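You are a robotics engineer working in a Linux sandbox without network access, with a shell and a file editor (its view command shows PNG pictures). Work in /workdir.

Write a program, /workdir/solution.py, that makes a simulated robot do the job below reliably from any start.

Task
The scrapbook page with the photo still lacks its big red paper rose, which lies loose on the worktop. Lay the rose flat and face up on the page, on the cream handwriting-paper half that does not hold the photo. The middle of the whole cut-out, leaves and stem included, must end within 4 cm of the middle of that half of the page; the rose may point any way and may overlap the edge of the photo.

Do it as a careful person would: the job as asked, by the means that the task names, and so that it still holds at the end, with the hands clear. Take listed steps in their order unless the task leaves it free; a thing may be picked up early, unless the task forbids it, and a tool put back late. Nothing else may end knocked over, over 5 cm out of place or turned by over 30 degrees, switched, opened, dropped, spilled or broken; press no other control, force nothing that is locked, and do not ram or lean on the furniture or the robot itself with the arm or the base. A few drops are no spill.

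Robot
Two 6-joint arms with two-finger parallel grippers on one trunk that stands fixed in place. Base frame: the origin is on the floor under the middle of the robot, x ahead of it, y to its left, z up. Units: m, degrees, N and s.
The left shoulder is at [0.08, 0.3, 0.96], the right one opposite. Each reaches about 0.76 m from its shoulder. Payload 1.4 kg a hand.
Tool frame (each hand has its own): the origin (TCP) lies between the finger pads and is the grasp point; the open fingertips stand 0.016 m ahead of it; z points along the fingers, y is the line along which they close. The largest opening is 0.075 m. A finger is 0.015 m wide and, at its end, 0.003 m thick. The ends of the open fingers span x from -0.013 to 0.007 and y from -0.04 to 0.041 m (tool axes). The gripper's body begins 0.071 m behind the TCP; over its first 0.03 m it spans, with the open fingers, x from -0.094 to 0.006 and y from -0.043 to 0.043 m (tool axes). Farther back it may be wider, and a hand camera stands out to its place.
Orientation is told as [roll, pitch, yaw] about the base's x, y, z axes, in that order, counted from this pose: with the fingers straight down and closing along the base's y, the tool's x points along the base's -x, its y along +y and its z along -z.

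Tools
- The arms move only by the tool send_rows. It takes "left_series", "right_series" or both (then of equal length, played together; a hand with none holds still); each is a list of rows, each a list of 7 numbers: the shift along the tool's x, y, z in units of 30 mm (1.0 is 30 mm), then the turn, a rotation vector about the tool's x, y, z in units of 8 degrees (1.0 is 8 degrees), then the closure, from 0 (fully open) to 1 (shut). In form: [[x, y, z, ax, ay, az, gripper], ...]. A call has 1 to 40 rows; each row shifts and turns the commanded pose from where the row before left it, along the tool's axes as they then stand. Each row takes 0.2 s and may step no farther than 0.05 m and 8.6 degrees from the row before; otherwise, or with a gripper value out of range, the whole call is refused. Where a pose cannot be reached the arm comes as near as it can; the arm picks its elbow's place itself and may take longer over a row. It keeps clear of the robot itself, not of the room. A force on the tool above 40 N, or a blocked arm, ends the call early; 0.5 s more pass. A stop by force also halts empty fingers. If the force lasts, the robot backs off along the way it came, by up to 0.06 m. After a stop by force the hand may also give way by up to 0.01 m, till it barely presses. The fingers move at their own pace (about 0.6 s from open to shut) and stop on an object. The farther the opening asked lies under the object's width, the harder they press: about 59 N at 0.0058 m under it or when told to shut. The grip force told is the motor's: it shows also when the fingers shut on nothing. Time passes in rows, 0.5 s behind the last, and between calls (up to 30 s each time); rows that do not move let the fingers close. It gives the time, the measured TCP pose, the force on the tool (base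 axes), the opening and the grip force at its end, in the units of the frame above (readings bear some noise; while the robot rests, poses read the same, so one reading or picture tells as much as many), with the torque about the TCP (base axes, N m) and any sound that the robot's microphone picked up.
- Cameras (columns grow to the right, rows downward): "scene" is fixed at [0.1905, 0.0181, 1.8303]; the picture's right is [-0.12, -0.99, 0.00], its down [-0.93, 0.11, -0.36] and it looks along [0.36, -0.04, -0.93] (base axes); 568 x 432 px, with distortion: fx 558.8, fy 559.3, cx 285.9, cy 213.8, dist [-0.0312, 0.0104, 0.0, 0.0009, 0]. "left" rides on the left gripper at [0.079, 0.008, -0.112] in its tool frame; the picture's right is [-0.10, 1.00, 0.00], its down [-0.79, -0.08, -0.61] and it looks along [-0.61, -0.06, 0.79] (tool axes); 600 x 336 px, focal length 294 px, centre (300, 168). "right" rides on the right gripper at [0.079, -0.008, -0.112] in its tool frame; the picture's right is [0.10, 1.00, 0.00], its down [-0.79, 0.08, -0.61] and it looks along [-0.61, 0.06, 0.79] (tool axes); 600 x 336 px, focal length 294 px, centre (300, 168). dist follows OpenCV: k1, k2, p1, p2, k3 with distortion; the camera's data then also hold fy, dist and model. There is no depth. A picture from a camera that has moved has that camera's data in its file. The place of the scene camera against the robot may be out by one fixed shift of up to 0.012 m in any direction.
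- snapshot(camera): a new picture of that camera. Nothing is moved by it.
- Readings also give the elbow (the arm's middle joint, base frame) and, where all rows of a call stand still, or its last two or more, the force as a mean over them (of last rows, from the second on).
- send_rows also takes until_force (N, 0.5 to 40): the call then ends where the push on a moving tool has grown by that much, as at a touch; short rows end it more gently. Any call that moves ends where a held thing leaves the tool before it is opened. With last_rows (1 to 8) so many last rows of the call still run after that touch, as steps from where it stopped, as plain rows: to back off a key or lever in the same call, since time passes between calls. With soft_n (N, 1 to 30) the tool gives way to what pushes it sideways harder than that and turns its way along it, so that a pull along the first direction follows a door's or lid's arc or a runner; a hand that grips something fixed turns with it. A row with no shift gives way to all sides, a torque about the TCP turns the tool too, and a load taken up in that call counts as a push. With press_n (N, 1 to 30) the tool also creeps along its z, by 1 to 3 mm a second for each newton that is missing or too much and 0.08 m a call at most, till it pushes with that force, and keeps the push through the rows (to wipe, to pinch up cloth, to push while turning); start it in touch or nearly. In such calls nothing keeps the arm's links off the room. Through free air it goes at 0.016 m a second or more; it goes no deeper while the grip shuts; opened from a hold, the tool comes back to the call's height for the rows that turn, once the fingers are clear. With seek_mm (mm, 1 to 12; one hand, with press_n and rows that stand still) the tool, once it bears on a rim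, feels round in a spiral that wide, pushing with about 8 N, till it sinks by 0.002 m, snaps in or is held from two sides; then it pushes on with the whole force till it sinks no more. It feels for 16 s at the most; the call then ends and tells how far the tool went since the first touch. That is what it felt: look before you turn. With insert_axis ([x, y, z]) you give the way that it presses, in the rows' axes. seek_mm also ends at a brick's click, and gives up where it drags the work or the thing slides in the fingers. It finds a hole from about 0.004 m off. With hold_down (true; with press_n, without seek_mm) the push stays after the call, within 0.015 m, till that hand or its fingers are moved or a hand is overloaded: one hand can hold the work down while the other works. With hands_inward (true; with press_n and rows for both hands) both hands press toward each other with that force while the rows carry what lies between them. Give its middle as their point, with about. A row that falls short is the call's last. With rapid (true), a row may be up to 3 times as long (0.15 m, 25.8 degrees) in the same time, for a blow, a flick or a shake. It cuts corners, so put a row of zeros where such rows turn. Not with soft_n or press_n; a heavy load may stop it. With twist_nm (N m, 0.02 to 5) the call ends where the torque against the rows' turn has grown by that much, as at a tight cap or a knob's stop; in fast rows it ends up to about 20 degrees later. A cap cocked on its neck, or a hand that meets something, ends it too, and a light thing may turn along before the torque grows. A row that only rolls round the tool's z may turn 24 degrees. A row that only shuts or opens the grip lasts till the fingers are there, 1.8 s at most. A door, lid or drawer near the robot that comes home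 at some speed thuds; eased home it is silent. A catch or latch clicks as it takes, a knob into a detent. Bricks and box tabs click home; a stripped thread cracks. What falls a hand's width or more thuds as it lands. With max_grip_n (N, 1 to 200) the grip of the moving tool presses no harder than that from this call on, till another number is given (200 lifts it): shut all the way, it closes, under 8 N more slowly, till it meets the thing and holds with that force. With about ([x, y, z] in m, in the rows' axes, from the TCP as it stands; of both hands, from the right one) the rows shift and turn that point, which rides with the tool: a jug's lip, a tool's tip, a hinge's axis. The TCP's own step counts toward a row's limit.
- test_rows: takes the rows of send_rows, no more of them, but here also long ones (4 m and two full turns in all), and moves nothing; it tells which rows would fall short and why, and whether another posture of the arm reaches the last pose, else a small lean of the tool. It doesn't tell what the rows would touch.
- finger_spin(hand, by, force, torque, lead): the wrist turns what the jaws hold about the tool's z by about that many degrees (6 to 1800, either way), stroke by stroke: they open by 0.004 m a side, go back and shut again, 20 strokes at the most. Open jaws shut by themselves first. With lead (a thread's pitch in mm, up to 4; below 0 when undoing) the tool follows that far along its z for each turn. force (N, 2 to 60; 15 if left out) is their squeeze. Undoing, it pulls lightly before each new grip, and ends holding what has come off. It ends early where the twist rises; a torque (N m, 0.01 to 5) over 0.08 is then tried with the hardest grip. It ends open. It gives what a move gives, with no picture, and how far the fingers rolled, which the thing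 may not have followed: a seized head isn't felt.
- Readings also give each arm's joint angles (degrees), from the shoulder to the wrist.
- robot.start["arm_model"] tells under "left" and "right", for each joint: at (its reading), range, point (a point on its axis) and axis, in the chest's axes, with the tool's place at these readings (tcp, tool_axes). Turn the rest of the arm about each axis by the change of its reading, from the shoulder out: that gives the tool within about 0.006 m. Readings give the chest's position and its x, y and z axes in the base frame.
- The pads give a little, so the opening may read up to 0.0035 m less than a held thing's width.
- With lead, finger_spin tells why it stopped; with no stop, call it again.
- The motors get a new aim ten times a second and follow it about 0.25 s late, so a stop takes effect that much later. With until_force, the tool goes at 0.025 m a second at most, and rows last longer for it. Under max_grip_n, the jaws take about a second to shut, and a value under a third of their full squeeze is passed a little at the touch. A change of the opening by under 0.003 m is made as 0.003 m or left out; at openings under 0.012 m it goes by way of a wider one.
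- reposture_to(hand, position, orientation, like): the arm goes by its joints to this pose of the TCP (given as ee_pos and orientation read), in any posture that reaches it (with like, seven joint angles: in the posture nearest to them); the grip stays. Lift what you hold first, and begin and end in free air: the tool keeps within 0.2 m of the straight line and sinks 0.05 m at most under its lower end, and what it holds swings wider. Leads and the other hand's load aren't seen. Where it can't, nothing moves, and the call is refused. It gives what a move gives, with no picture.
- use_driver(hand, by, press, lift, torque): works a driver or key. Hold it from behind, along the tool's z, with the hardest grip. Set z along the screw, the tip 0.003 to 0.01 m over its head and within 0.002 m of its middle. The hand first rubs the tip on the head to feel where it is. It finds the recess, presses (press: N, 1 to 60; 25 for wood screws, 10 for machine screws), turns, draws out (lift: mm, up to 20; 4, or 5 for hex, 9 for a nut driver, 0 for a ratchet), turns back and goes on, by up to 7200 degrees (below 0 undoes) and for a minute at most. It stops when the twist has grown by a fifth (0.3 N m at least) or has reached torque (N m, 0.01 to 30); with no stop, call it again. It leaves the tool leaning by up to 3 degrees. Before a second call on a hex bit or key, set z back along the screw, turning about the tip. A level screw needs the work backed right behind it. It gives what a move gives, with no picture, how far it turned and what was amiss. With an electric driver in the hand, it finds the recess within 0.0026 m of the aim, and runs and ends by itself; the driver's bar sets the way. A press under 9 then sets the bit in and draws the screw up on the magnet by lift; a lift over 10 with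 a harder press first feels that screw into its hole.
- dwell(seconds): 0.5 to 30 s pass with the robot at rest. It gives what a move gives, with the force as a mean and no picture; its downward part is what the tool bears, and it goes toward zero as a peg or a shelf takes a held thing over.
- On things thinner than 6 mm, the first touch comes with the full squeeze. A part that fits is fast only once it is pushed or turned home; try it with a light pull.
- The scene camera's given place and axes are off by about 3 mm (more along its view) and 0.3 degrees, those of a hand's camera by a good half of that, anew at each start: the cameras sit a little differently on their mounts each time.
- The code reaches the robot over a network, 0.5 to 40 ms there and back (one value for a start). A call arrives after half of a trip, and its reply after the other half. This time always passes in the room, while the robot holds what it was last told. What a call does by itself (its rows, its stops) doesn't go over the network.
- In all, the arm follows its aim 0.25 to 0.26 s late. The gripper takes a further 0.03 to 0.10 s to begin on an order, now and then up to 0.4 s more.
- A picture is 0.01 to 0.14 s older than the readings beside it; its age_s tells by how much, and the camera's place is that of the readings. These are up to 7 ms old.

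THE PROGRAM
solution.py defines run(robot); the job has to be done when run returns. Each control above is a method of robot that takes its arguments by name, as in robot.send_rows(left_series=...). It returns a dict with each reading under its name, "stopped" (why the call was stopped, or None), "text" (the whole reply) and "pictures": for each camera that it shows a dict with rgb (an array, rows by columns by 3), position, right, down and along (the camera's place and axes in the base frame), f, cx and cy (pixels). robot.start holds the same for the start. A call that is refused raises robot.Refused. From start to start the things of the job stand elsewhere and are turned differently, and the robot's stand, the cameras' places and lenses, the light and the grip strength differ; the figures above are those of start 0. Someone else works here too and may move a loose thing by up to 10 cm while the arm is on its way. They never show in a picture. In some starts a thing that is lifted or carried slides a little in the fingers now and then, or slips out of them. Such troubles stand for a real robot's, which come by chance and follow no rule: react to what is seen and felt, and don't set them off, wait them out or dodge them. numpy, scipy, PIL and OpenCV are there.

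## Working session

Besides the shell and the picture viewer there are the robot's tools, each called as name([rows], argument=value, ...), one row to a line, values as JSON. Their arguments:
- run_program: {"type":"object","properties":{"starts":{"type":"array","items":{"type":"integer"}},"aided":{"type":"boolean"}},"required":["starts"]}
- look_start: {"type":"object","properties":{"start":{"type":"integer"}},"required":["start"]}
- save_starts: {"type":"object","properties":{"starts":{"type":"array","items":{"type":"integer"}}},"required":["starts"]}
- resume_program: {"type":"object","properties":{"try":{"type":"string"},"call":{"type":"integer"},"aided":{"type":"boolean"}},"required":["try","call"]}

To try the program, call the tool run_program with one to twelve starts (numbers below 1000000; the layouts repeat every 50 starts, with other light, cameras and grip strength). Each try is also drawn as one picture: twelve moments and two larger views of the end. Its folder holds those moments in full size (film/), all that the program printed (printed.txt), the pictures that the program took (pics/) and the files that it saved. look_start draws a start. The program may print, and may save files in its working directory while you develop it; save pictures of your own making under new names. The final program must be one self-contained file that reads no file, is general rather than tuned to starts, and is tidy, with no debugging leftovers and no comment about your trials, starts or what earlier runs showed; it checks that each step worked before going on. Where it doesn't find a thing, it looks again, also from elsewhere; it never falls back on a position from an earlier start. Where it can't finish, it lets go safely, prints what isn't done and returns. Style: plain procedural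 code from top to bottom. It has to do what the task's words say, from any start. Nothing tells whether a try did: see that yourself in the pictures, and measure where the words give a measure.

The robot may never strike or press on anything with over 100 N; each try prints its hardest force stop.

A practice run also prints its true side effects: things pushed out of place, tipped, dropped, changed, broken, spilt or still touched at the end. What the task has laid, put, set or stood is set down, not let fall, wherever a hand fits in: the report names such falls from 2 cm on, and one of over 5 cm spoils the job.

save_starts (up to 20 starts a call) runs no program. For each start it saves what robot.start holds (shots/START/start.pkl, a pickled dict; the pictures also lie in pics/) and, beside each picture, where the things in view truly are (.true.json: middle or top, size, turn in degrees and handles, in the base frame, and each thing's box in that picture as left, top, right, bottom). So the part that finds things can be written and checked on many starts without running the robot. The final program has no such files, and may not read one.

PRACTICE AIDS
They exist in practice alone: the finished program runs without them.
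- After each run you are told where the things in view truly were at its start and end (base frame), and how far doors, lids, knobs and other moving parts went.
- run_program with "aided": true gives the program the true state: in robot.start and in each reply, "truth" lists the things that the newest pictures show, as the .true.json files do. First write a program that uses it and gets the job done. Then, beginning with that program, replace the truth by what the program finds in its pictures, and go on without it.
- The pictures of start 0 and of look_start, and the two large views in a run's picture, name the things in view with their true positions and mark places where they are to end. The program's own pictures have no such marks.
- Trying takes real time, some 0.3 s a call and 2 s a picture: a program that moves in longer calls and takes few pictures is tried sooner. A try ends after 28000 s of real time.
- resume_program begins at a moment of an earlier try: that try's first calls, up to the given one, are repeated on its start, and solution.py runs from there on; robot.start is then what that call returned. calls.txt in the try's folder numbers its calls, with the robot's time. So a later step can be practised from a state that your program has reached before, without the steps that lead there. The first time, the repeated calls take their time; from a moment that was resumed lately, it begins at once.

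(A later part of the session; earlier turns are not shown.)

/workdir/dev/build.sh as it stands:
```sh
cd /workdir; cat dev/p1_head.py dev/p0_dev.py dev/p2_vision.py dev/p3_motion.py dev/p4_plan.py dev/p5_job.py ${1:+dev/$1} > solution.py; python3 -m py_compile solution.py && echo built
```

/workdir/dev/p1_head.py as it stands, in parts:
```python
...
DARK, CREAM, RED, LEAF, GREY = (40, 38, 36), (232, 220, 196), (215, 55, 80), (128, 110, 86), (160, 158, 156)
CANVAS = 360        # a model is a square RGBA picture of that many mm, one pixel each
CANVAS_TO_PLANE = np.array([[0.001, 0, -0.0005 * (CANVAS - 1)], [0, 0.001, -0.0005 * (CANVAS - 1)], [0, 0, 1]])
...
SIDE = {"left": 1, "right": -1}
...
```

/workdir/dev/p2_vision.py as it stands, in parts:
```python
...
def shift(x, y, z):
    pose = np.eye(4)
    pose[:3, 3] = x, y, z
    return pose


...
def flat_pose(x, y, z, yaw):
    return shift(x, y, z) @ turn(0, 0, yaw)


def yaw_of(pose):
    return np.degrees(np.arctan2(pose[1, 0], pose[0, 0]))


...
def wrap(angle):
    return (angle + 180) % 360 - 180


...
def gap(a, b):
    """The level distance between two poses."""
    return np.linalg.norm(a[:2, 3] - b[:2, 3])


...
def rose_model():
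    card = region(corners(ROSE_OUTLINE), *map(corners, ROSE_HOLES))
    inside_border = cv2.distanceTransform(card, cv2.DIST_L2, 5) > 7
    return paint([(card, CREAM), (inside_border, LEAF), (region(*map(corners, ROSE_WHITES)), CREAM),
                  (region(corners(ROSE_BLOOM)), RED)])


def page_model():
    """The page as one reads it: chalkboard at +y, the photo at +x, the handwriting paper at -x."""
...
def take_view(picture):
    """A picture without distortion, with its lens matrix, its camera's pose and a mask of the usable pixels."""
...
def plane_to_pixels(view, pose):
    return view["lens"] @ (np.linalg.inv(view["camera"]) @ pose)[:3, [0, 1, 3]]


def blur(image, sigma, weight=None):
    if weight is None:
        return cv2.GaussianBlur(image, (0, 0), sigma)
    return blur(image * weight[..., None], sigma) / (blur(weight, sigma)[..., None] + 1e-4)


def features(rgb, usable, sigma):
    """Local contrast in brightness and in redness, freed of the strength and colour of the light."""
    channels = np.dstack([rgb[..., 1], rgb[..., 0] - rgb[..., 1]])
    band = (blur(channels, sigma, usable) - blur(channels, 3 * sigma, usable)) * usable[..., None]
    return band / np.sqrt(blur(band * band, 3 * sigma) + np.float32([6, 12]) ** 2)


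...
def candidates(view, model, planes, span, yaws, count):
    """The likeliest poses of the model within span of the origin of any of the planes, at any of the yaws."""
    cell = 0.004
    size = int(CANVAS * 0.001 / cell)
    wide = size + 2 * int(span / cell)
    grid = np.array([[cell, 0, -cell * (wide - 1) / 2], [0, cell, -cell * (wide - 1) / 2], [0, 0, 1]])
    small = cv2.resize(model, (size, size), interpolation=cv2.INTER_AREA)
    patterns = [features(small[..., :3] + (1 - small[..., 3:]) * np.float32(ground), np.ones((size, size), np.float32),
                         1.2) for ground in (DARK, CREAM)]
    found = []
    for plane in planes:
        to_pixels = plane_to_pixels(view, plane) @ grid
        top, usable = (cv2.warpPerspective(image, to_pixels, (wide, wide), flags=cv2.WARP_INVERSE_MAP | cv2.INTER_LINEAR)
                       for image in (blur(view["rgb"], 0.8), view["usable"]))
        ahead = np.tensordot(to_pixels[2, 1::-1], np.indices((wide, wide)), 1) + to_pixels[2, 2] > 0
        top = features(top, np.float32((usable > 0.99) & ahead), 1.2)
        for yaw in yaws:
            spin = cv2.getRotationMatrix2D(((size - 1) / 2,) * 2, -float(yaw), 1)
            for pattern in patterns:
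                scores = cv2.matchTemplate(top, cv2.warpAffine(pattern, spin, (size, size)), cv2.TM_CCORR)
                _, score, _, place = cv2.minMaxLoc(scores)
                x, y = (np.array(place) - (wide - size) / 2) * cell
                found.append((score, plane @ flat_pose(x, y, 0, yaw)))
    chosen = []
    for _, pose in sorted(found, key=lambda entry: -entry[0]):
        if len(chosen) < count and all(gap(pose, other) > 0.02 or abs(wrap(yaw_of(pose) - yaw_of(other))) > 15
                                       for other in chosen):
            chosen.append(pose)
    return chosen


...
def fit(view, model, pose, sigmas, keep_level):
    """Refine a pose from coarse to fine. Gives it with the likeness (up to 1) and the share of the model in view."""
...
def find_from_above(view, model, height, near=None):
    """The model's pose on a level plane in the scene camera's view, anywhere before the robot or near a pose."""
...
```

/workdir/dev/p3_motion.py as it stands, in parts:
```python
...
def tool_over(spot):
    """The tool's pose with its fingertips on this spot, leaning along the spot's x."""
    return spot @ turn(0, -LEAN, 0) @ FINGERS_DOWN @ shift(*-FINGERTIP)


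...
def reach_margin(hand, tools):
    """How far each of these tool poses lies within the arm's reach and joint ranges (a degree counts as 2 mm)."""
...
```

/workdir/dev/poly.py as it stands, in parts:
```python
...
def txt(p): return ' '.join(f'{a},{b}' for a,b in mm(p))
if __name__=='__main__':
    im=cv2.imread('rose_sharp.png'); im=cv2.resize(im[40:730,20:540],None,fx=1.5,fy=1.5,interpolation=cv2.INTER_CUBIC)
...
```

```bash
cd /workdir; for s in 36 33 26; do echo == $s; grep -E "DO|closed|in rose|lost|after|not seen|!!!" runs/013_start$s/log.txt | cut -c1-130; done
```

```text
== 36
DO wide296 0 -27.7 margin 89.5
   closed 54.6 [ 5.  -0.6  0.2]
   in rose [-48.1 -90.5  -4.6] 293.2 T[0.467, -0.23, 0.903] 39.0 tilt 0 t=20.1
   after T[0.478, -0.253, 0.903] 56.0 tilt 0 t=35.5 target [ 484.6 -255.2] 55.0
DO leaf245 0 -59.1 margin 47.7
   closed 31.8 [ 0.  -3.4 -0.1]
   in rose [ 28.4 102.1  -4. ] 245.3 T[0.478, -0.253, 0.903] 56.0 tilt 0 t=49.0
!!! stopped stopped in row 2 (right hand): the held thing left the tool; the commanded pose is now the measured one False
   lost 0.0 T[0.478, -0.253, 0.903] 56.0 tilt 0 t=53.0
!!! stopped None True
   after T[0.478, -0.253, 0.903] 56.0 tilt 0 t=58.0 target [ 484.6 -255.2] 35.0
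DO leaf290 0 -12.1 margin 73.4
   closed 0.0 [ 5.9 -4.3  4.2]
   after T[0.478, -0.253, 0.903] 56.0 tilt 0 t=78.5 target [ 484.6 -255.2] 55.0
DO stemf 0 -26.1 margin 127.3
   not seen True [(0.65, 0.25), (0.65, 0.25), (0.05, 0.8), (0.1, 0.69)] T[0.478, -0.253, 0.903] 56.0 tilt 0 t=84.6
   not seen True [(0.64, 0.25), (0.64, 0.25), (0.64, 0.25), (0.06, 0.79)] T[0.478, -0.253, 0.903] 56.0 tilt 0 t=90.6
   not seen True [(0.64, 0.27), (0.64, 0.27), (0.42, 0.27), (0.05, 0.79)] T[0.478, -0.253, 0.903] 56.0 tilt 0 t=96.5
   not seen True [(0.63, 0.27), (0.63, 0.27), (0.06, 0.82), (0.12, 0.67)] T[0.478, -0.253, 0.903] 56.0 tilt 0 t=102.6
   after T[0.478, -0.253, 0.903] 56.0 tilt 0 t=108.1 target [ 484.6 -255.2] 35.0
DO wide296 0 -10.1 margin 104.4
   closed 0.3 [3.9 1.  8.3]
   after T[0.478, -0.253, 0.903] 56.0 tilt 0 t=128.2 target [ 484.6 -255.2] 55.0
DO leaf245 0 -59.1 margin 47.7
   closed 32.0 [ 0.3 -3.5 -0. ]
   in rose [ 28.1 102.1  -4.1] 245.6 T[0.478, -0.253, 0.903] 56.0 tilt 0 t=141.8
!!! stopped stopped in row 2 (right hand): the held thing left the tool; the commanded pose is now the measured one False
   lost 0.0 T[0.478, -0.253, 0.903] 56.0 tilt 0 t=147.1
!!! stopped None True
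   after T[0.478, -0.253, 0.903] 56.0 tilt 0 t=152.1 target [ 484.6 -255.2] 35.0
DO leaf290 0 -12.1 margin 73.4
   closed 0.0 [ 6.5 -3.3  4.4]
   after T[0.478, -0.253, 0.903] 56.0 tilt 0 t=172.6 target [ 484.6 -255.2] 55.0
== 33
DO wide38 0 27.7 margin 91.9
   closed 53.4 [0.7 2.2 0.8]
   in rose [-66.6 -76.2  -3.5] 38.5 T[0.516, -0.351, 0.903] -11.0 tilt 0 t=17.7
   after T[0.542, -0.296, 0.903] -29.0 tilt 0 t=31.3 target [ 534.5 -295.3] -30.0
DO thornf 10 -12.3 margin 98.1
   closed 0.0 [ 7.2 -1.8  0.9]
   after T[0.542, -0.296, 0.903] -29.0 tilt 0 t=49.8 target [ 534.5 -295.3] -5.0
DO thornf -10 -12.3 margin 98.1
   closed 0.0 [5.7 6.9 4.1]
   after T[0.542, -0.296, 0.903] -29.0 tilt 0 t=67.4 target [ 534.5 -295.3] -30.0
DO wide38 0 7.7 margin 68.8
   closed 53.0 [ 2.2  0.7 -0. ]
   in rose [ -80.7 -105.8   -2.4] 41.6 T[0.543, -0.295, 0.903] -30.0 tilt 0 t=79.7
!!! stopped stopped in row 6 (right hand): the held thing left the tool; the commanded pose is now the measured one False
   lost 29.6 T[0.541, -0.298, 0.903] -41.0 tilt 0 t=83.2
   after T[0.541, -0.298, 0.903] -41.0 tilt 0 t=87.5 target [ 534.5 -295.3] -70.0
DO stem 16 56.8 margin 75.5
   closed 7.0 [ 0.1 -1.  -0.1]
   in rose [ -29.2 -115.7   -3.5] 113.5 T[0.541, -0.298, 0.903] -41.0 tilt 0 t=100.6
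!!! stopped stopped in row 3 (right hand): the held thing left the tool; the commanded pose is now the measured one False
   lost 0.0 T[0.541, -0.298, 0.903] -41.0 tilt 0 t=106.2
   after T[0.541, -0.298, 0.903] -41.0 tilt 0 t=110.7 target [ 534.5 -295.3] -80.0
DO stem -16 56.8 margin 75.4
!!! stopped stopped in row 1 (right hand): the held thing left the tool; the commanded pose is now the measured one False
   closed 0.0 [ 4.3 -0.8  6. ]
   after T[0.541, -0.298, 0.903] -41.0 tilt 0 t=128.9 target [ 534.5 -295.3] -70.0
DO wide114 0 72.8 margin 52.5
   closed 55.8 [-1.3 -1.6  0.7]
   in rose [-48.  -85.   -3.2] 113.6 T[0.541, -0.298, 0.903] -41.0 tilt 0 t=141.6
   after T[0.548, -0.299, 0.903] -106.0 tilt 0 t=157.8 target [ 534.5 -295.3] -110.0
== 26
DO side196 0 4.2 margin 92.1
!!! stopped stopped in row 1 (right hand): the held thing left the tool; the commanded pose is now the measured one False
   closed 24.9 [1.  2.8 4.2]
   in rose [68.6 55.  -0.2] 194.9 T[0.57, -0.323, 0.903] 169.0 tilt 0 t=19.5
   lost 0.0 T[0.57, -0.323, 0.903] 169.0 tilt 0 t=22.9
   after T[0.57, -0.323, 0.903] 169.0 tilt 0 t=27.7 target [ 582.5 -301.2] 140.0
DO side77 0 4.5 margin 89.0
   closed 0.0 [7.  1.  4.1]
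   after T[0.57, -0.323, 0.903] 169.0 tilt 0 t=46.5 target [ 582.5 -301.2] 175.0
DO thorn 10 6.5 margin 103.5
   closed 4.2 [ 2.3 -0.5 -0.2]
   in rose [-13.5 -47.9  -3.8] 206.4 T[0.57, -0.323, 0.903] 169.0 tilt 0 t=60.6
!!! stopped stopped in row 8 (right hand): the held thing left the tool; the commanded pose is now the measured one False
   lost 0.0 T[0.57, -0.323, 0.903] 169.0 tilt 0 t=65.6
   after T[0.57, -0.323, 0.903] 169.0 tilt 0 t=70.3 target [ 582.5 -301.2] 140.0
DO thorn -10 6.5 margin 103.5
   closed 5.3 [ 1.9  1.  -0.1]
   in rose [-13.9 -48.7  -3.9] 187.7 T[0.57, -0.323, 0.903] 169.0 tilt 0 t=85.1
   after T[0.57, -0.323, 0.903] 169.0 tilt 0 t=100.4 target [ 582.5 -301.2] 175.0
DO side196 0 5.5 margin 98.7
   closed 53.5 [-5.3 -1.5  1.6]
   in rose [60.5 53.9 -2.8] 195.6 T[0.571, -0.323, 0.903] 169.0 tilt 0 t=112.9
!!! stopped stopped in row 1 (right hand): the held thing left the tool; the commanded pose is now the measured one False
   lost 0.0 T[0.57, -0.323, 0.903] 169.0 tilt 0 t=117.1
   after T[0.57, -0.323, 0.903] 169.0 tilt 0 t=121.6 target [ 582.5 -301.2] 140.0
DO side77 0 4.5 margin 89.0
   closed 0.0 [9.2 2.5 3.6]
   after T[0.57, -0.323, 0.903] 169.0 tilt 0 t=141.4 target [ 582.5 -301.2] 175.0
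```

```bash
cd /workdir; for s in 36 33 26; do echo == $s; grep -E "DO|down \[|closed|low chg" runs/013_start$s/log.txt | awk '/^DO/{n=0} /down/{n++; if(n>1) next} {print}' | sed -e 's/T\[.*//' -e 's/, /,/g' | cut -c1-190; done
```

```text
== 36
DO wide296 0 -27.7 margin 89.5
   low chg 2.9 tip [-3.8  1.9 16.6] tilt [ 2.  -1.6] [(0.58,0.44),(0.29,0.44),(0.14,0.73),(0.11,0.95)] 
   down [-3.8,1.9,16.6,17.1] .. [0.6,1.3,7.1,3.1] [1.5,-0.3,4.9,-0.4] [1.6,-0.1,1.7,-3.9] [2.1,-0.4,0.3,-7.4] [2.2,-0.4,0.0,-10.9] [-0.2,1.1,6.2]
   closed 54.6 [ 5.  -0.6  0.2]
DO leaf245 0 -59.1 margin 47.7
   low chg 2.3 tip [-4.6  1.4 17.5] tilt [ 1.7 -1.5] [(0.76,0.8)] 
   down [-4.6,1.4,17.5,15.8] .. [-0.1,0.1,7.0,5.3] [-0.2,-0.1,4.1,1.8] [-0.3,-0.1,1.6,-1.7] [-0.4,0.8,0.0,-5.2] [-0.2,0.9,-0.1,-8.7] [2.5,2.4,5.7]
   closed 31.8 [ 0.  -3.4 -0.1]
DO leaf290 0 -12.1 margin 73.4
   low chg 3.0 tip [-4.   6.2 21. ] tilt [ 2.4 -1.4] [(0.71,0.92)] 
   down [-4.0,6.2,21.0,16.2] .. [-1.1,0.5,9.6,5.7] [-0.5,0.8,6.5,2.2] [0.1,0.9,5.0,-1.3] [0.4,1.0,4.6,-4.8] [1.6,1.1,4.8,-8.3] [0.0,3.0,7.6]
   closed 0.0 [ 5.9 -4.3  4.2]
DO stemf 0 -26.1 margin 127.3
DO wide296 0 -10.1 margin 104.4
   low chg 3.6 tip [-6.6  3.9 15.8] tilt [ 1.8 -1.1] [(0.57,0.46),(0.14,0.74),(0.25,0.45),(0.16,0.71)] 
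   down [-6.6,3.9,15.8,17.8] .. [-6.6,3.9,15.8,17.8] [-2.8,0.9,11.6,14.3] [-0.6,1.0,9.8,10.8] [0.4,0.9,7.8,7.3] [3.9,0.9,8.8,3.8] [0.4,-0.2,1.5]
   closed 0.3 [3.9 1.  8.3]
DO leaf245 0 -59.1 margin 47.7
   low chg 2.4 tip [-7.2 -1.4 17.2] tilt [ 1.7 -1.4] [(0.75,0.81)] 
   down [-7.2,-1.4,17.2,15.8] .. [-0.8,-0.4,9.6,5.3] [-0.7,-0.1,5.5,1.8] [0.3,0.1,1.9,-1.7] [0.0,0.4,0.2,-5.2] [0.2,0.4,0.1,-8.7] [0.3,1.8,5.8]
   closed 32.0 [ 0.3 -3.5 -0. ]
DO leaf290 0 -12.1 margin 73.4
   low chg 2.6 tip [-3.7  3.2 21. ] tilt [ 2.4 -1.4] [(0.71,0.91)] 
   down [-3.7,3.2,21.0,16.3] .. [-0.3,0.8,12.0,5.8] [-0.9,0.9,8.1,2.3] [0.2,0.2,5.1,-1.2] [0.6,0.4,4.9,-4.7] [1.4,1.1,4.7,-8.2] [-0.2,2.1,6.4]
   closed 0.0 [ 6.5 -3.3  4.4]
== 33
DO wide38 0 27.7 margin 91.9
   low chg 2.9 tip [-1.  -4.1 22. ] tilt [-1.2 -3.5] [(0.71,0.8)] 
   down [-1.0,-4.1,22.0,15.9] .. [0.8,-0.5,7.1,1.9] [-0.1,0.3,3.8,-1.6] [-0.1,0.3,1.6,-5.1] [-0.1,0.4,1.3,-8.6] [-0.1,0.4,0.9,-12.1] [-1.0,-4.4,9.6]
   closed 53.4 [0.7 2.2 0.8]
DO thornf 10 -12.3 margin 98.1
   low chg 4.1 tip [ 5.2  2.3 23.1] tilt [ 1.4 -5.7] [(0.59,0.81),(0.46,0.86),(0.29,0.83),(0.34,0.93)] 
   down [5.2,2.3,23.1,17.6] .. [0.1,0.1,6.1,0.1] [0.6,-0.3,4.1,-3.4] [0.3,-1.7,1.6,-6.9] [2.6,-3.0,1.2,-10.4] [5.7,-3.6,0.9,-13.9] [-0.8,-0.1,3.4]
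   closed 0.0 [ 7.2 -1.8  0.9]
DO thornf -10 -12.3 margin 98.1
   low chg 4.1 tip [ 1.   3.6 23.8] tilt [ 2.  -6.3] [(0.58,0.92),(0.44,0.96),(0.26,0.92),(0.28,1.0)] 
   down [1.0,3.6,23.8,17.3] .. [0.2,0.6,8.2,3.3] [0.9,1.0,5.7,-0.2] [1.2,0.5,4.4,-3.7] [1.3,0.5,4.0,-7.2] [1.2,0.8,3.4,-10.7] [-0.1,1.4,7.9]
   closed 0.0 [5.7 6.9 4.1]
DO wide38 0 7.7 margin 68.8
   low chg 3.5 tip [ 3.1  0.3 21.6] tilt [ 1.3 -5.2] [(0.7,0.83)] 
   down [3.1,0.3,21.6,17.2] .. [0.8,0.7,7.9,3.2] [0.5,-0.2,3.9,-0.3] [-0.3,-0.5,1.1,-3.8] [-0.4,-0.1,0.4,-7.3] [-0.2,0.4,-0.2,-10.8] [-3.5,-0.2,8.7]
   closed 53.0 [ 2.2  0.7 -0. ]
DO stem 16 56.8 margin 75.5
   low chg 3.6 tip [-1.7 -2.2 10.8] tilt [-2.1 -2.8] [(0.77,0.73)] 
   down [-1.7,-2.2,10.8,12.8] .. [-0.5,-0.8,6.7,9.3] [-0.3,-0.4,4.1,5.8] [0.3,-1.9,3.0,2.3] [0.2,-1.2,0.2,-1.2] [0.1,-1.4,-0.1,-4.7] [4.7,-3.2,4.1]
   closed 7.0 [ 0.1 -1.  -0.1]
DO stem -16 56.8 margin 75.4
   low chg 4.0 tip [ 2.4 -5.3 20.3] tilt [-0.7 -4. ] [(0.74,0.54)] 
   down [2.4,-5.3,20.3,14.8] .. [0.2,-1.2,7.3,4.3] [-0.4,-0.6,4.6,0.8] [-0.1,-0.8,2.2,-2.7] [0.1,-0.8,2.1,-6.2] [0.0,-0.9,1.7,-9.7] [-0.3,-2.7,8.6]
   closed 0.0 [ 4.3 -0.8  6. ]
DO wide114 0 72.8 margin 52.5
   low chg 3.5 tip [-3.5 -1.8 10.6] tilt [-1.4 -3.1] [(0.73,0.81)] 
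   down [-3.5,-1.8,10.6,14.2] .. [-1.9,-0.8,8.0,10.7] [-0.9,-0.6,4.7,7.2] [-1.1,-1.4,1.8,3.7] [-1.1,-1.6,0.9,0.2] [-0.9,-1.7,0.7,-3.3] [1.6,-1.1,3.1]
   closed 55.8 [-1.3 -1.6  0.7]
== 26
DO side196 0 4.2 margin 92.1
   low chg 3.4 tip [ 1.9 -3.7 22.5] tilt [ 2.2 -3.3] [(0.7,0.78)] 
   down [1.9,-3.7,22.5,17.4] .. [1.1,-0.6,8.7,3.4] [-0.1,-0.1,5.2,-0.1] [-0.2,0.2,2.3,-3.6] [-0.3,0.6,0.2,-7.1] [-0.2,0.5,0.1,-10.6] [1.9,-1.9,7.3]
   closed 24.9 [1.  2.8 4.2]
DO side77 0 4.5 margin 89.0
   low chg 4.3 tip [-0.8 -5.  19.8] tilt [ 2.3 -3.2] [(0.71,0.69)] 
   down [-0.8,-5.0,19.8,18.0] .. [0.7,0.2,12.0,7.5] [0.5,-0.0,9.1,4.0] [0.1,-0.3,3.8,0.5] [2.0,-0.3,3.6,-3.0] [3.6,-1.0,3.4,-6.5] [1.3,-0.1,3.0]
   closed 0.0 [7.  1.  4.1]
DO thorn 10 6.5 margin 103.5
   low chg 5.9 tip [-2.8 -5.5 17.3] tilt [ 3.2 -2.3] [(0.65,0.56)] 
   down [-2.8,-5.5,17.3,17.8] .. [-0.3,-1.2,6.0,3.8] [2.0,-0.4,7.2,0.3] [0.4,-0.2,2.3,-3.2] [0.7,0.0,1.8,-6.7] [1.0,0.0,1.2,-10.2] [1.8,0.4,5.4]
   closed 4.2 [ 2.3 -0.5 -0.2]
DO thorn -10 6.5 margin 103.5
   low chg 3.2 tip [-3.1 -0.2 18.6] tilt [ 3.4 -3.7] [(0.6,0.66),(0.6,0.66)] 
   down [-3.1,-0.2,18.6,18.1] .. [1.2,-0.2,8.6,4.1] [1.1,0.1,7.1,0.6] [0.2,0.3,3.1,-2.9] [0.9,-0.4,1.0,-6.4] [1.3,0.2,-0.1,-9.9] [0.2,-0.1,3.6]
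   closed 5.3 [ 1.9  1.  -0.1]
DO side196 0 5.5 margin 98.7
   low chg 3.5 tip [-0.3 -3.4 20.7] tilt [ 2.2 -3.2] [(0.69,0.78)] 
   down [-0.3,-3.4,20.7,17.2] .. [0.1,0.3,11.9,6.7] [0.5,-0.3,8.4,3.2] [-0.4,-0.2,4.2,-0.3] [0.2,-0.2,0.8,-3.8] [0.3,-0.2,-0.5,-7.3] [-1.0,-1.2,3.9]
   closed 53.5 [-5.3 -1.5  1.6]
DO side77 0 4.5 margin 89.0
   low chg 3.7 tip [ 0.4 -3.7 20.5] tilt [ 2.3 -3.2] [(0.71,0.7)] 
   down [0.4,-3.7,20.5,17.7] .. [0.7,-0.6,8.2,3.7] [0.0,-0.2,5.0,0.2] [1.0,-0.5,3.3,-3.3] [3.0,-1.2,3.2,-6.8] [5.7,-1.6,3.3,-10.3] [-1.3,-0.5,4.5]
   closed 0.0 [9.2 2.5 3.6]
```

```bash
cd /workdir; export OMP_NUM_THREADS=1 OPENBLAS_NUM_THREADS=1; ls runs/011_start5/pics | tail -8; cat runs/011_start5/pics/$(ls runs/011_start5/pics | grep scene.json | tail -1) | cut -c1-600; nproc
cat > dev/t_cand.py <<'E'
import json,glob,time,sys
exec(''.join(open(f'dev/{p}.py').read() for p in ('p1_head','p0_dev','p2_vision','p3_motion')))
def load(f):
    d=json.load(open(f[:-4]+'.json')); d['rgb']=cv2.imread(f)[...,::-1]; return take_view(d)
M=rose_model()
cases=[]
for r,p in (('011_start0',(561.6,178.9,-48)),('011_start5',(564,125,-58)),('011_start14',(628.7,173.7,-124.3)),('011_start18',(634,126.4,-52.5))):
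    cases.append((sorted(glob.glob(f'runs/{r}/pics/*scene.png'))[-1],flat_pose(p[0]/1000,p[1]/1000,0.904,p[2])))
cases.append((sorted(glob.glob(f'runs/011_start14/pics/*scene.png'))[-3],flat_pose(.5761,.1292,0.904,-68)))
def cand(view,model,plane,span,yaws,cell,sig,mode):
    size = int(CANVAS * 0.001 / cell); wide = size + 2 * int(span / cell)
    grid = np.array([[cell, 0, -cell * (wide - 1) / 2], [0, cell, -cell * (wide - 1) / 2], [0, 0, 1]])
    small = cv2.resize(model, (size, size), interpolation=cv2.INTER_AREA); one=np.ones((size, size), np.float32)
    F=lambda rgb,u:features(rgb,u,sig)
    if 'c' in mode: F=lambda rgb,u:np.dstack([features(rgb,u,sig),features(rgb,u,2.5*sig)[...,1]*0.8])
    patterns = [F(small[..., :3] + (1 - small[..., 3:]) * np.float32(g), one) for g in (DARK, CREAM)]
    if 'm' in mode: patterns=[p*blur(small[...,3],1)[...,None] for p in patterns]
    if 'n' in mode: patterns=[p/np.linalg.norm(p) for p in patterns]
    to_pixels = plane_to_pixels(view, plane) @ grid
    top, usable = (cv2.warpPerspective(image, to_pixels, (wide, wide), flags=cv2.WARP_INVERSE_MAP | cv2.INTER_LINEAR) for image in (blur(view["rgb"], 0.8), view["usable"]))
    top=F(top,np.float32(usable>0.99)); out=[]
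    for yaw in yaws:
        spin = cv2.getRotationMatrix2D(((size - 1) / 2,) * 2, -float(yaw), 1)
        out.append(np.max([cv2.matchTemplate(top, cv2.warpAffine(p, spin, (size, size)), cv2.TM_CCORR) for p in patterns],0))
    return np.array(out),(np.arange(wide-size+1)-(wide-size)/2)*cell
yaws=np.arange(0,360,6)
for cell,sig,mode in [(0.004,1.2,''),(0.004,1.2,'m'),(0.004,1.2,'c'),(0.004,1.2,'mc'),(0.004,1.2,'mcn'),(0.004,0.9,'mc'),(0.004,0.9,'c'),(0.004,1.6,'mc')]:
    o=[];t=time.time()
    for f,T in cases:
        S,ax=cand(load(f),M,shift(0.55,-0.1,0.904),0.5,yaws,cell,sig,mode)
        near=(np.abs(wrap(yaws-yaw_of(T)))<14)[:,None,None]&(np.abs(ax-0.1-T[1,3])<0.02)[None,:,None]&(np.abs(ax+0.55-T[0,3])<0.02)[None,None,:]
        o.append(round(float(S[near].max()/S[~near].max()),2))
    print(cell,sig,mode,o,round((time.time()-t)/5,1))
E
python3 dev/t_cand.py
```

```text
038_right.json
038_right.png
041_right.json
041_right.png
054_scene.json
054_scene.png
073_scene.json
073_scene.png
{"position": [0.0197, -0.0025, 2.1937], "right": [-0.1348, -0.9909, 0.0], "down": [-0.9285, 0.1263, -0.3492], "along": [0.346, -0.0471, -0.9371], "f": 558.8, "cx": 285.9, "cy": 213.8, "fy": 559.3, "dist": [-0.0312, 0.0104, 0.0, 0.0009, 0], "model": "radial", "age_s": 0.054}
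1
0.004 1.2  [1.29, 1.2, 0.93, 1.31, 1.2] 0.6
0.004 1.2 m [1.23, 1.24, 1.14, 1.26, 1.12] 0.5
0.004 1.2 c [1.14, 1.14, 0.97, 1.18, 1.14] 0.8
0.004 1.2 mc [1.15, 1.15, 1.07, 1.15, 1.04] 0.8
0.004 1.2 mcn [1.13, 1.15, 1.07, 1.18, 1.01] 0.8
0.004 0.9 mc [1.27, 1.22, 1.15, 1.27, 1.12] 0.8
0.004 0.9 c [1.36, 1.26, 1.1, 1.33, 1.13] 0.9
0.004 1.6 mc [1.07, 1.06, 0.99, 1.07, 1.0] 0.9
```

```bash
cd /workdir; export OMP_NUM_THREADS=1 OPENBLAS_NUM_THREADS=1
cat > dev/t_c2.py <<'E'
exec(open('dev/t_cand.py').read().split('def cand(')[0])
for f,T in cases:
    v=load(f); print(f,np.round(T[:2,3]*1000),round(yaw_of(T)))
    for g in candidates(v,M,[shift(0.55,-0.1,0.904)],0.5,np.arange(0,360,6),3):
        o=[]
        for sig in ((2,1.2,0.8),(1.2,0.8,0.8)):
            p,l,s=fit(v,M,g,sig,True); o+=[np.round(p[:2,3]*1000),round(yaw_of(p)),round(l,2)]
        print('  ',np.round(g[:2,3]*1000),round(yaw_of(g)),'->',*o)
E
python3 dev/t_c2.py
```

```text
runs/011_start0/pics/041_scene.png [562. 179.] -48
   [562. 180.] -48 -> [562. 179.] -48 0.63 [562. 179.] -48 0.63
   [642. 220.] 156 -> [642. 220.] 156 0.24 [642. 220.] 156 0.24
   [558. 200.] -66 -> [558. 197.] -66 0.16 [558. 197.] -66 0.16
runs/011_start5/pics/073_scene.png [564. 125.] -58
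   [566. 136.] -66 -> [564. 136.] -66 0.28 [564. 136.] -66 0.29
   [646. 160.] 156 -> [645. 161.] 157 0.25 [645. 160.] 156 0.25
   [574. 160.] -102 -> [574. 158.] -103 0.14 [574. 161.] -104 0.13
runs/011_start14/pics/084_scene.png [629. 174.] -124
   [618. 100.] -18 -> [616.  99.] -15 0.16 [616.  99.] -15 0.16
   [698. 128.] 108 -> [697. 121.] 101 0.19 [695. 127.] 105 0.14
   [682. 100.] 72 -> [684.  99.] 70 0.2 [684.  99.] 70 0.2
runs/011_start18/pics/139_scene.png [634. 126.] -53
   [634. 124.] -54 -> [634. 126.] -52 0.67 [634. 126.] -52 0.67
   [642. 164.] -102 -> [641. 168.] -100 0.17 [641. 168.] -100 0.17
   [630. 144.] -66 -> [632. 138.] -64 0.2 [632. 141.] -67 0.19
runs/011_start14/pics/047_scene.png [576. 129.] -68
   [574. 132.] -72 -> [576. 129.] -68 0.64 [576. 129.] -68 0.64
   [578. 148.] -90 -> [579. 145.] -84 0.24 [578. 146.] -85 0.24
   [662. 108.] 90 -> [663. 109.] 94 0.25 [663. 108.] 93 0.26
```

```bash
cd /workdir; export OMP_NUM_THREADS=1 OPENBLAS_NUM_THREADS=1
cat > dev/t_syn.py <<'E'
import json,glob,time,sys,pickle,os
exec(''.join(open(f'dev/{p}.py').read() for p in ('p1_head','p0_dev','p2_vision','p3_motion')))
def load(f):
    d=json.load(open(f[:-4]+'.json')); d['rgb']=cv2.imread(f)[...,::-1]; return take_view(d)
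M=rose_model(); PG=page_model()
if not os.path.exists('dev/syn.pkl'):
    rng=np.random.default_rng(1); cases=[]
    for s in range(40):
        v=load(f'shots/{s}/pics/000_scene.png'); r=find_from_above(v,M,0.904); p=find_from_above(v,PG,0.901)
        H0=plane_to_pixels(v,r)@CANVAS_TO_PLANE; h,w=v['usable'].shape
        tex=cv2.warpPerspective(v['rgb'],H0,(CANVAS,CANVAS),flags=cv2.WARP_INVERSE_MAP|cv2.INTER_CUBIC)
        a0=cv2.dilate(cv2.warpPerspective(M[...,3],H0,(w,h)),np.ones((5,5)))[...,None]
        for k in range(2):
            q=(p@shift(-0.076,0,0.003) if k==0 else p@shift(rng.uniform(-0.08,0.2),rng.uniform(-0.05,0.05),0.003))
            T=flat_pose(q[0,3]+rng.normal()*0.01,q[1,3]+rng.normal()*0.01,0.904,rng.uniform(-150,-35))
            H=np.array([[3,0,1],[0,3,1],[0,0,1]])@plane_to_pixels(v,T)@CANVAS_TO_PLANE
            L=cv2.resize(cv2.warpPerspective(np.dstack([tex*M[...,3:],M[...,3]]),H,(3*w,3*h)),(w,h),interpolation=cv2.INTER_AREA)
            bg=v['rgb']*(1-a0)+a0*blur(v['rgb'],8,1-a0[...,0])
            cases.append((dict(v,rgb=(L[...,:3]+(1-L[...,3:])*bg).clip(0,255).astype(np.uint8)),T))
    for r,p in (('011_start0',(561.6,178.9,-48)),('011_start5',(564,125,-58)),('011_start14',(628.7,173.7,-124.3)),('011_start18',(634,126.4,-52.5))):
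        cases.append((load(sorted(glob.glob(f'runs/{r}/pics/*scene.png'))[-1]),flat_pose(p[0]/1000,p[1]/1000,0.904,p[2])))
    pickle.dump(cases,open('dev/syn.pkl','wb'))
cases=pickle.load(open('dev/syn.pkl','rb'))
for v,T in cases: v['rgb']=np.float32(v['rgb'])
src=open('dev/p2_vision.py').read()
def variant(*reps):
    s=src
    for a,b in reps: assert a in s,a; s=s.replace(a,b)
    exec(s,globals())
def score(tag,step):
    t=time.time(); ranks=[]
    for v,T in cases:
        c=candidates(v,M,[shift(0.55,-0.1,0.904)],0.5,np.arange(0,360,step),10)
        k=[i for i,g in enumerate(c) if gap(g,T)<0.006 and abs(wrap(yaw_of(g)-yaw_of(T)))<4.1]
        ranks.append(k[0] if k else 99)
    r=np.array(ranks); print(tag,step,[int((r<n).sum()) for n in (1,2,5,10)],len(r),round((time.time()-t)/len(r),2),flush=True)
if __name__=='__main__':
    MASK=('    found = []\n','    patterns = [pattern * blur(small[..., 3], 1)[..., None] for pattern in patterns]\n    found = []\n')
    SUP=('> 0.02 or abs(wrap(yaw_of(pose) - yaw_of(other))) > 15','> 0.01 or abs(wrap(yaw_of(pose) - yaw_of(other))) > 5')
    score('orig',6)
    variant(SUP); score('sup',4)
    variant(SUP,MASK); score('mask',4)
    variant(SUP,MASK,('   1.2) for ground','   0.9) for ground'),('& ahead), 1.2)','& ahead), 0.9)')); score('mask.9',4)
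    variant(SUP,('   1.2) for ground','   0.9) for ground'),('& ahead), 1.2)','& ahead), 0.9)')); score('.9',4)
E
python3 dev/t_syn.py
```

```text
orig 6 [44, 50, 53, 53] 84 0.59
sup 4 [53, 65, 73, 78] 84 0.86
mask 4 [53, 67, 69, 69] 84 0.85
mask.9 4 [72, 82, 82, 82] 84 0.81
.9 4 [71, 79, 81, 81] 84 0.86
```

```bash
cd /workdir; export OMP_NUM_THREADS=1 OPENBLAS_NUM_THREADS=1
cat > dev/t_syn2.py <<'E'
__name__='x'
exec(open('dev/t_syn.py').read())
MASK=('    found = []\n','    patterns = [pattern * blur(small[..., 3], 1)[..., None] for pattern in patterns]\n    found = []\n')
SUP=('> 0.02 or abs(wrap(yaw_of(pose) - yaw_of(other))) > 15','> 0.01 or abs(wrap(yaw_of(pose) - yaw_of(other))) > 5')
for sg in (0.75,0.6):
    variant(SUP,MASK,('   1.2) for ground',f'   {sg}) for ground'),('& ahead), 1.2)',f'& ahead), {sg})')); score(f'mask{sg}',4)
E
python3 dev/t_syn2.py; cat dev/t_scene.py; cat dev/t_hand.py
```

```text
mask0.75 4 [79, 84, 84, 84] 84 0.84
mask0.6 4 [83, 84, 84, 84] 84 0.82
import time,lib
for f in ('p1_head','p0_dev','p2_vision'): exec(open(f+'.py').read())
RM,PM=rose_model(),page_model()
for s in range(40):
    d,g=lib.load(s); v=take_view(d['pictures']['scene']); t=time.time(); out=[]
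    for m,h,n in ((RM,0.9045,'paper rose'),(PM,0.901,'scrapbook page')):
        LOG.clear(); p=find_from_above(v,m,h)
        out.append(np.r_[(p[:2,3]-g[n]['centre'][:2])*1000,wrap(yaw_of(p)-g[n]['yaw'])].round(0).astype(int) if p is not None else None); out.append((LOG[0],max(l[0] for l in LOG[1:])))
    print(s,*out,round(time.time()-t,1))
import time,lib,glob,json
for f in ('p1_head','p0_dev','p2_vision'): exec(open(f+'.py').read())
RM=rose_model()
def loadpic(f):
    c=json.load(open(f[:-4]+'.json')); c['rgb']=cv2.imread(f)[:,:,::-1].copy(); return c
d,_=lib.load(0); v0=take_view(d['pictures']['right'])
T0=shift(*d['right_ee_pos']); T0[:3,:3]=Rotation.from_euler('xyz',d['right_orientation'],degrees=True).as_matrix()@np.diag([-1,1,-1.])
CT=np.linalg.inv(v0['camera'])@T0
jobs=[('004_start16/pics/003_right',(0.504,-0.274),34,0.075),('004_start16/pics/008_right',(0.475,-0.338),35,0.075),('004_start16/pics/010_right',(0.475,-0.338),35,0.075),('004_start16/pics/012_right',(0.475,-0.338),35,0.075)]
for s,cen,yaw,w,idx in ((9,(0.52,-0.291),140,0.075,[1]),(9,(0.599,-0.309),140,0.075,[3,5]),(24,(0.527,-0.261),76,0.068,[1,2,5]),(24,(0.55,-0.217),105,0.03,[6]),(27,(0.522,-0.312),-105,0.038,[1,2,5]),(27,(0.522,-0.312),-105,0.0066,[6])):
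    f=sorted(glob.glob(f'../runs/006_start{s}/pics/*right.png'))
    jobs+=[(f[i][8:-4],cen,yaw,w) for i in idx]
ims=[]; rng=np.random.default_rng(0)
for f,cen,yaw,w in jobs:
    v=take_view(loadpic('../runs/'+f+'.png')); hide_fingers(v,v['camera']@CT,w); LOG.clear(); t=time.time()
    p=find_from_hand(v,RM,flat_pose(cen[0]+rng.uniform(-.05,.05),cen[1]+rng.uniform(-.05,.05),0.9045,yaw+rng.uniform(-4,4)))
    print(f,None if p is None else (np.round((p[:3,3]-[*cen,0.9045])*1000,1),np.round(Rotation.from_matrix(p[:3,:3]@turn(0,0,-yaw)[:3,:3]).as_rotvec(degrees=True),1)),LOG,round(time.time()-t,1))
    im=v['rgb'].copy(); im[...,2]+=(1-v['usable'])*60; im=np.uint8(np.clip(im,0,255))[:,:,::-1].copy()
    if p is not None: cv2.polylines(im,[np.int32(pixels_of(v,p,np.c_[corners(ROSE_OUTLINE)/1000,np.zeros(len(corners(ROSE_OUTLINE)))])*16)],True,(0,255,0),1,cv2.LINE_AA,4)
    ims.append(im)
cv2.imwrite('v.png',np.vstack([np.hstack([ims[i] for i in r]) for r in ((0,2),(10,13))]))
```

```bash
cd /workdir; export OMP_NUM_THREADS=1 OPENBLAS_NUM_THREADS=1
cat > dev/t_cover.py <<'E'
import json
exec(''.join(open(f'dev/{p}.py').read() for p in ('p1_head','p0_dev','p2_vision','p3_motion')))
rng=np.random.default_rng(0); P=[]
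for s in range(40):
    t=json.load(open(f'/workdir/shots/{s}/pics/000_scene.true.json'))['things']
    r=[x for x in t if x['name']=='paper rose'][0]['centre']
    for k in range(300):
        a=rng.uniform(0,6.283); d=rng.uniform(.05,.1)*(rng.random()<0.4)
        P.append(flat_pose(r[0]+d*np.cos(a)+rng.normal()*.007,r[1]+d*np.sin(a),0.904,rng.uniform(0,360)))
P=np.array(P)
G={'stem':(-31.2,-115,100.5),'thorn':(-11,-46.8,195),'thornf':(-12,-47.2,15),'leaf':(31,103,230),'w294':(-49,-87,294),'w114':(-49,-86,114),'w38':(-67,-76,38),'stemf':(-31.8,-110,279)}
for LEAN in (40,43,45):
    ok={n:np.maximum(*[reach_margin(h,P@flat_pose(x/1000,y/1000,-0.004,a)@tool_over(shift(0,0,0.012))) for h in SIDE])>0.003 for n,(x,y,a) in G.items()}
    f=lambda names:round(100*(1-np.any([ok[n] for n in names],0).mean()),1)
    print(LEAN,'all',f(G),{n:f([m for m in G if m!=n]) for n in G},'narrow only',f(['stem','thorn','thornf']),f(['stem','thorn','thornf','stemf']))
    if LEAN==40:
        bad=P[~np.any(list(ok.values()),0)]; print(np.histogram([yaw_of(b)%360 for b in bad],np.arange(0,361,20))[0],np.percentile(bad[:,0,3],[5,25,50,75]).round(3))
E
python3 dev/t_cover.py
```

```text
40 all 1.4 {'stem': np.float64(1.4), 'thorn': np.float64(3.3), 'thornf': np.float64(1.4), 'leaf': np.float64(7.8), 'w294': np.float64(2.7), 'w114': np.float64(1.4), 'w38': np.float64(1.5), 'stemf': np.float64(1.4)} narrow only 16.5 10.1
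[17 18 45 30  3  0  0  1  9 18 14  4  0  0  0  0  0  4] [0.638 0.661 0.68  0.697]
43 all 0.9 {'stem': np.float64(0.9), 'thorn': np.float64(2.7), 'thornf': np.float64(0.9), 'leaf': np.float64(6.0), 'w294': np.float64(2.0), 'w114': np.float64(0.9), 'w38': np.float64(1.0), 'stemf': np.float64(0.9)} narrow only 15.1 7.9
45 all 0.7 {'stem': np.float64(0.7), 'thorn': np.float64(2.3), 'thornf': np.float64(0.7), 'leaf': np.float64(4.9), 'w294': np.float64(1.5), 'w114': np.float64(0.7), 'w38': np.float64(0.7), 'stemf': np.float64(0.7)} narrow only 14.3 6.3
```

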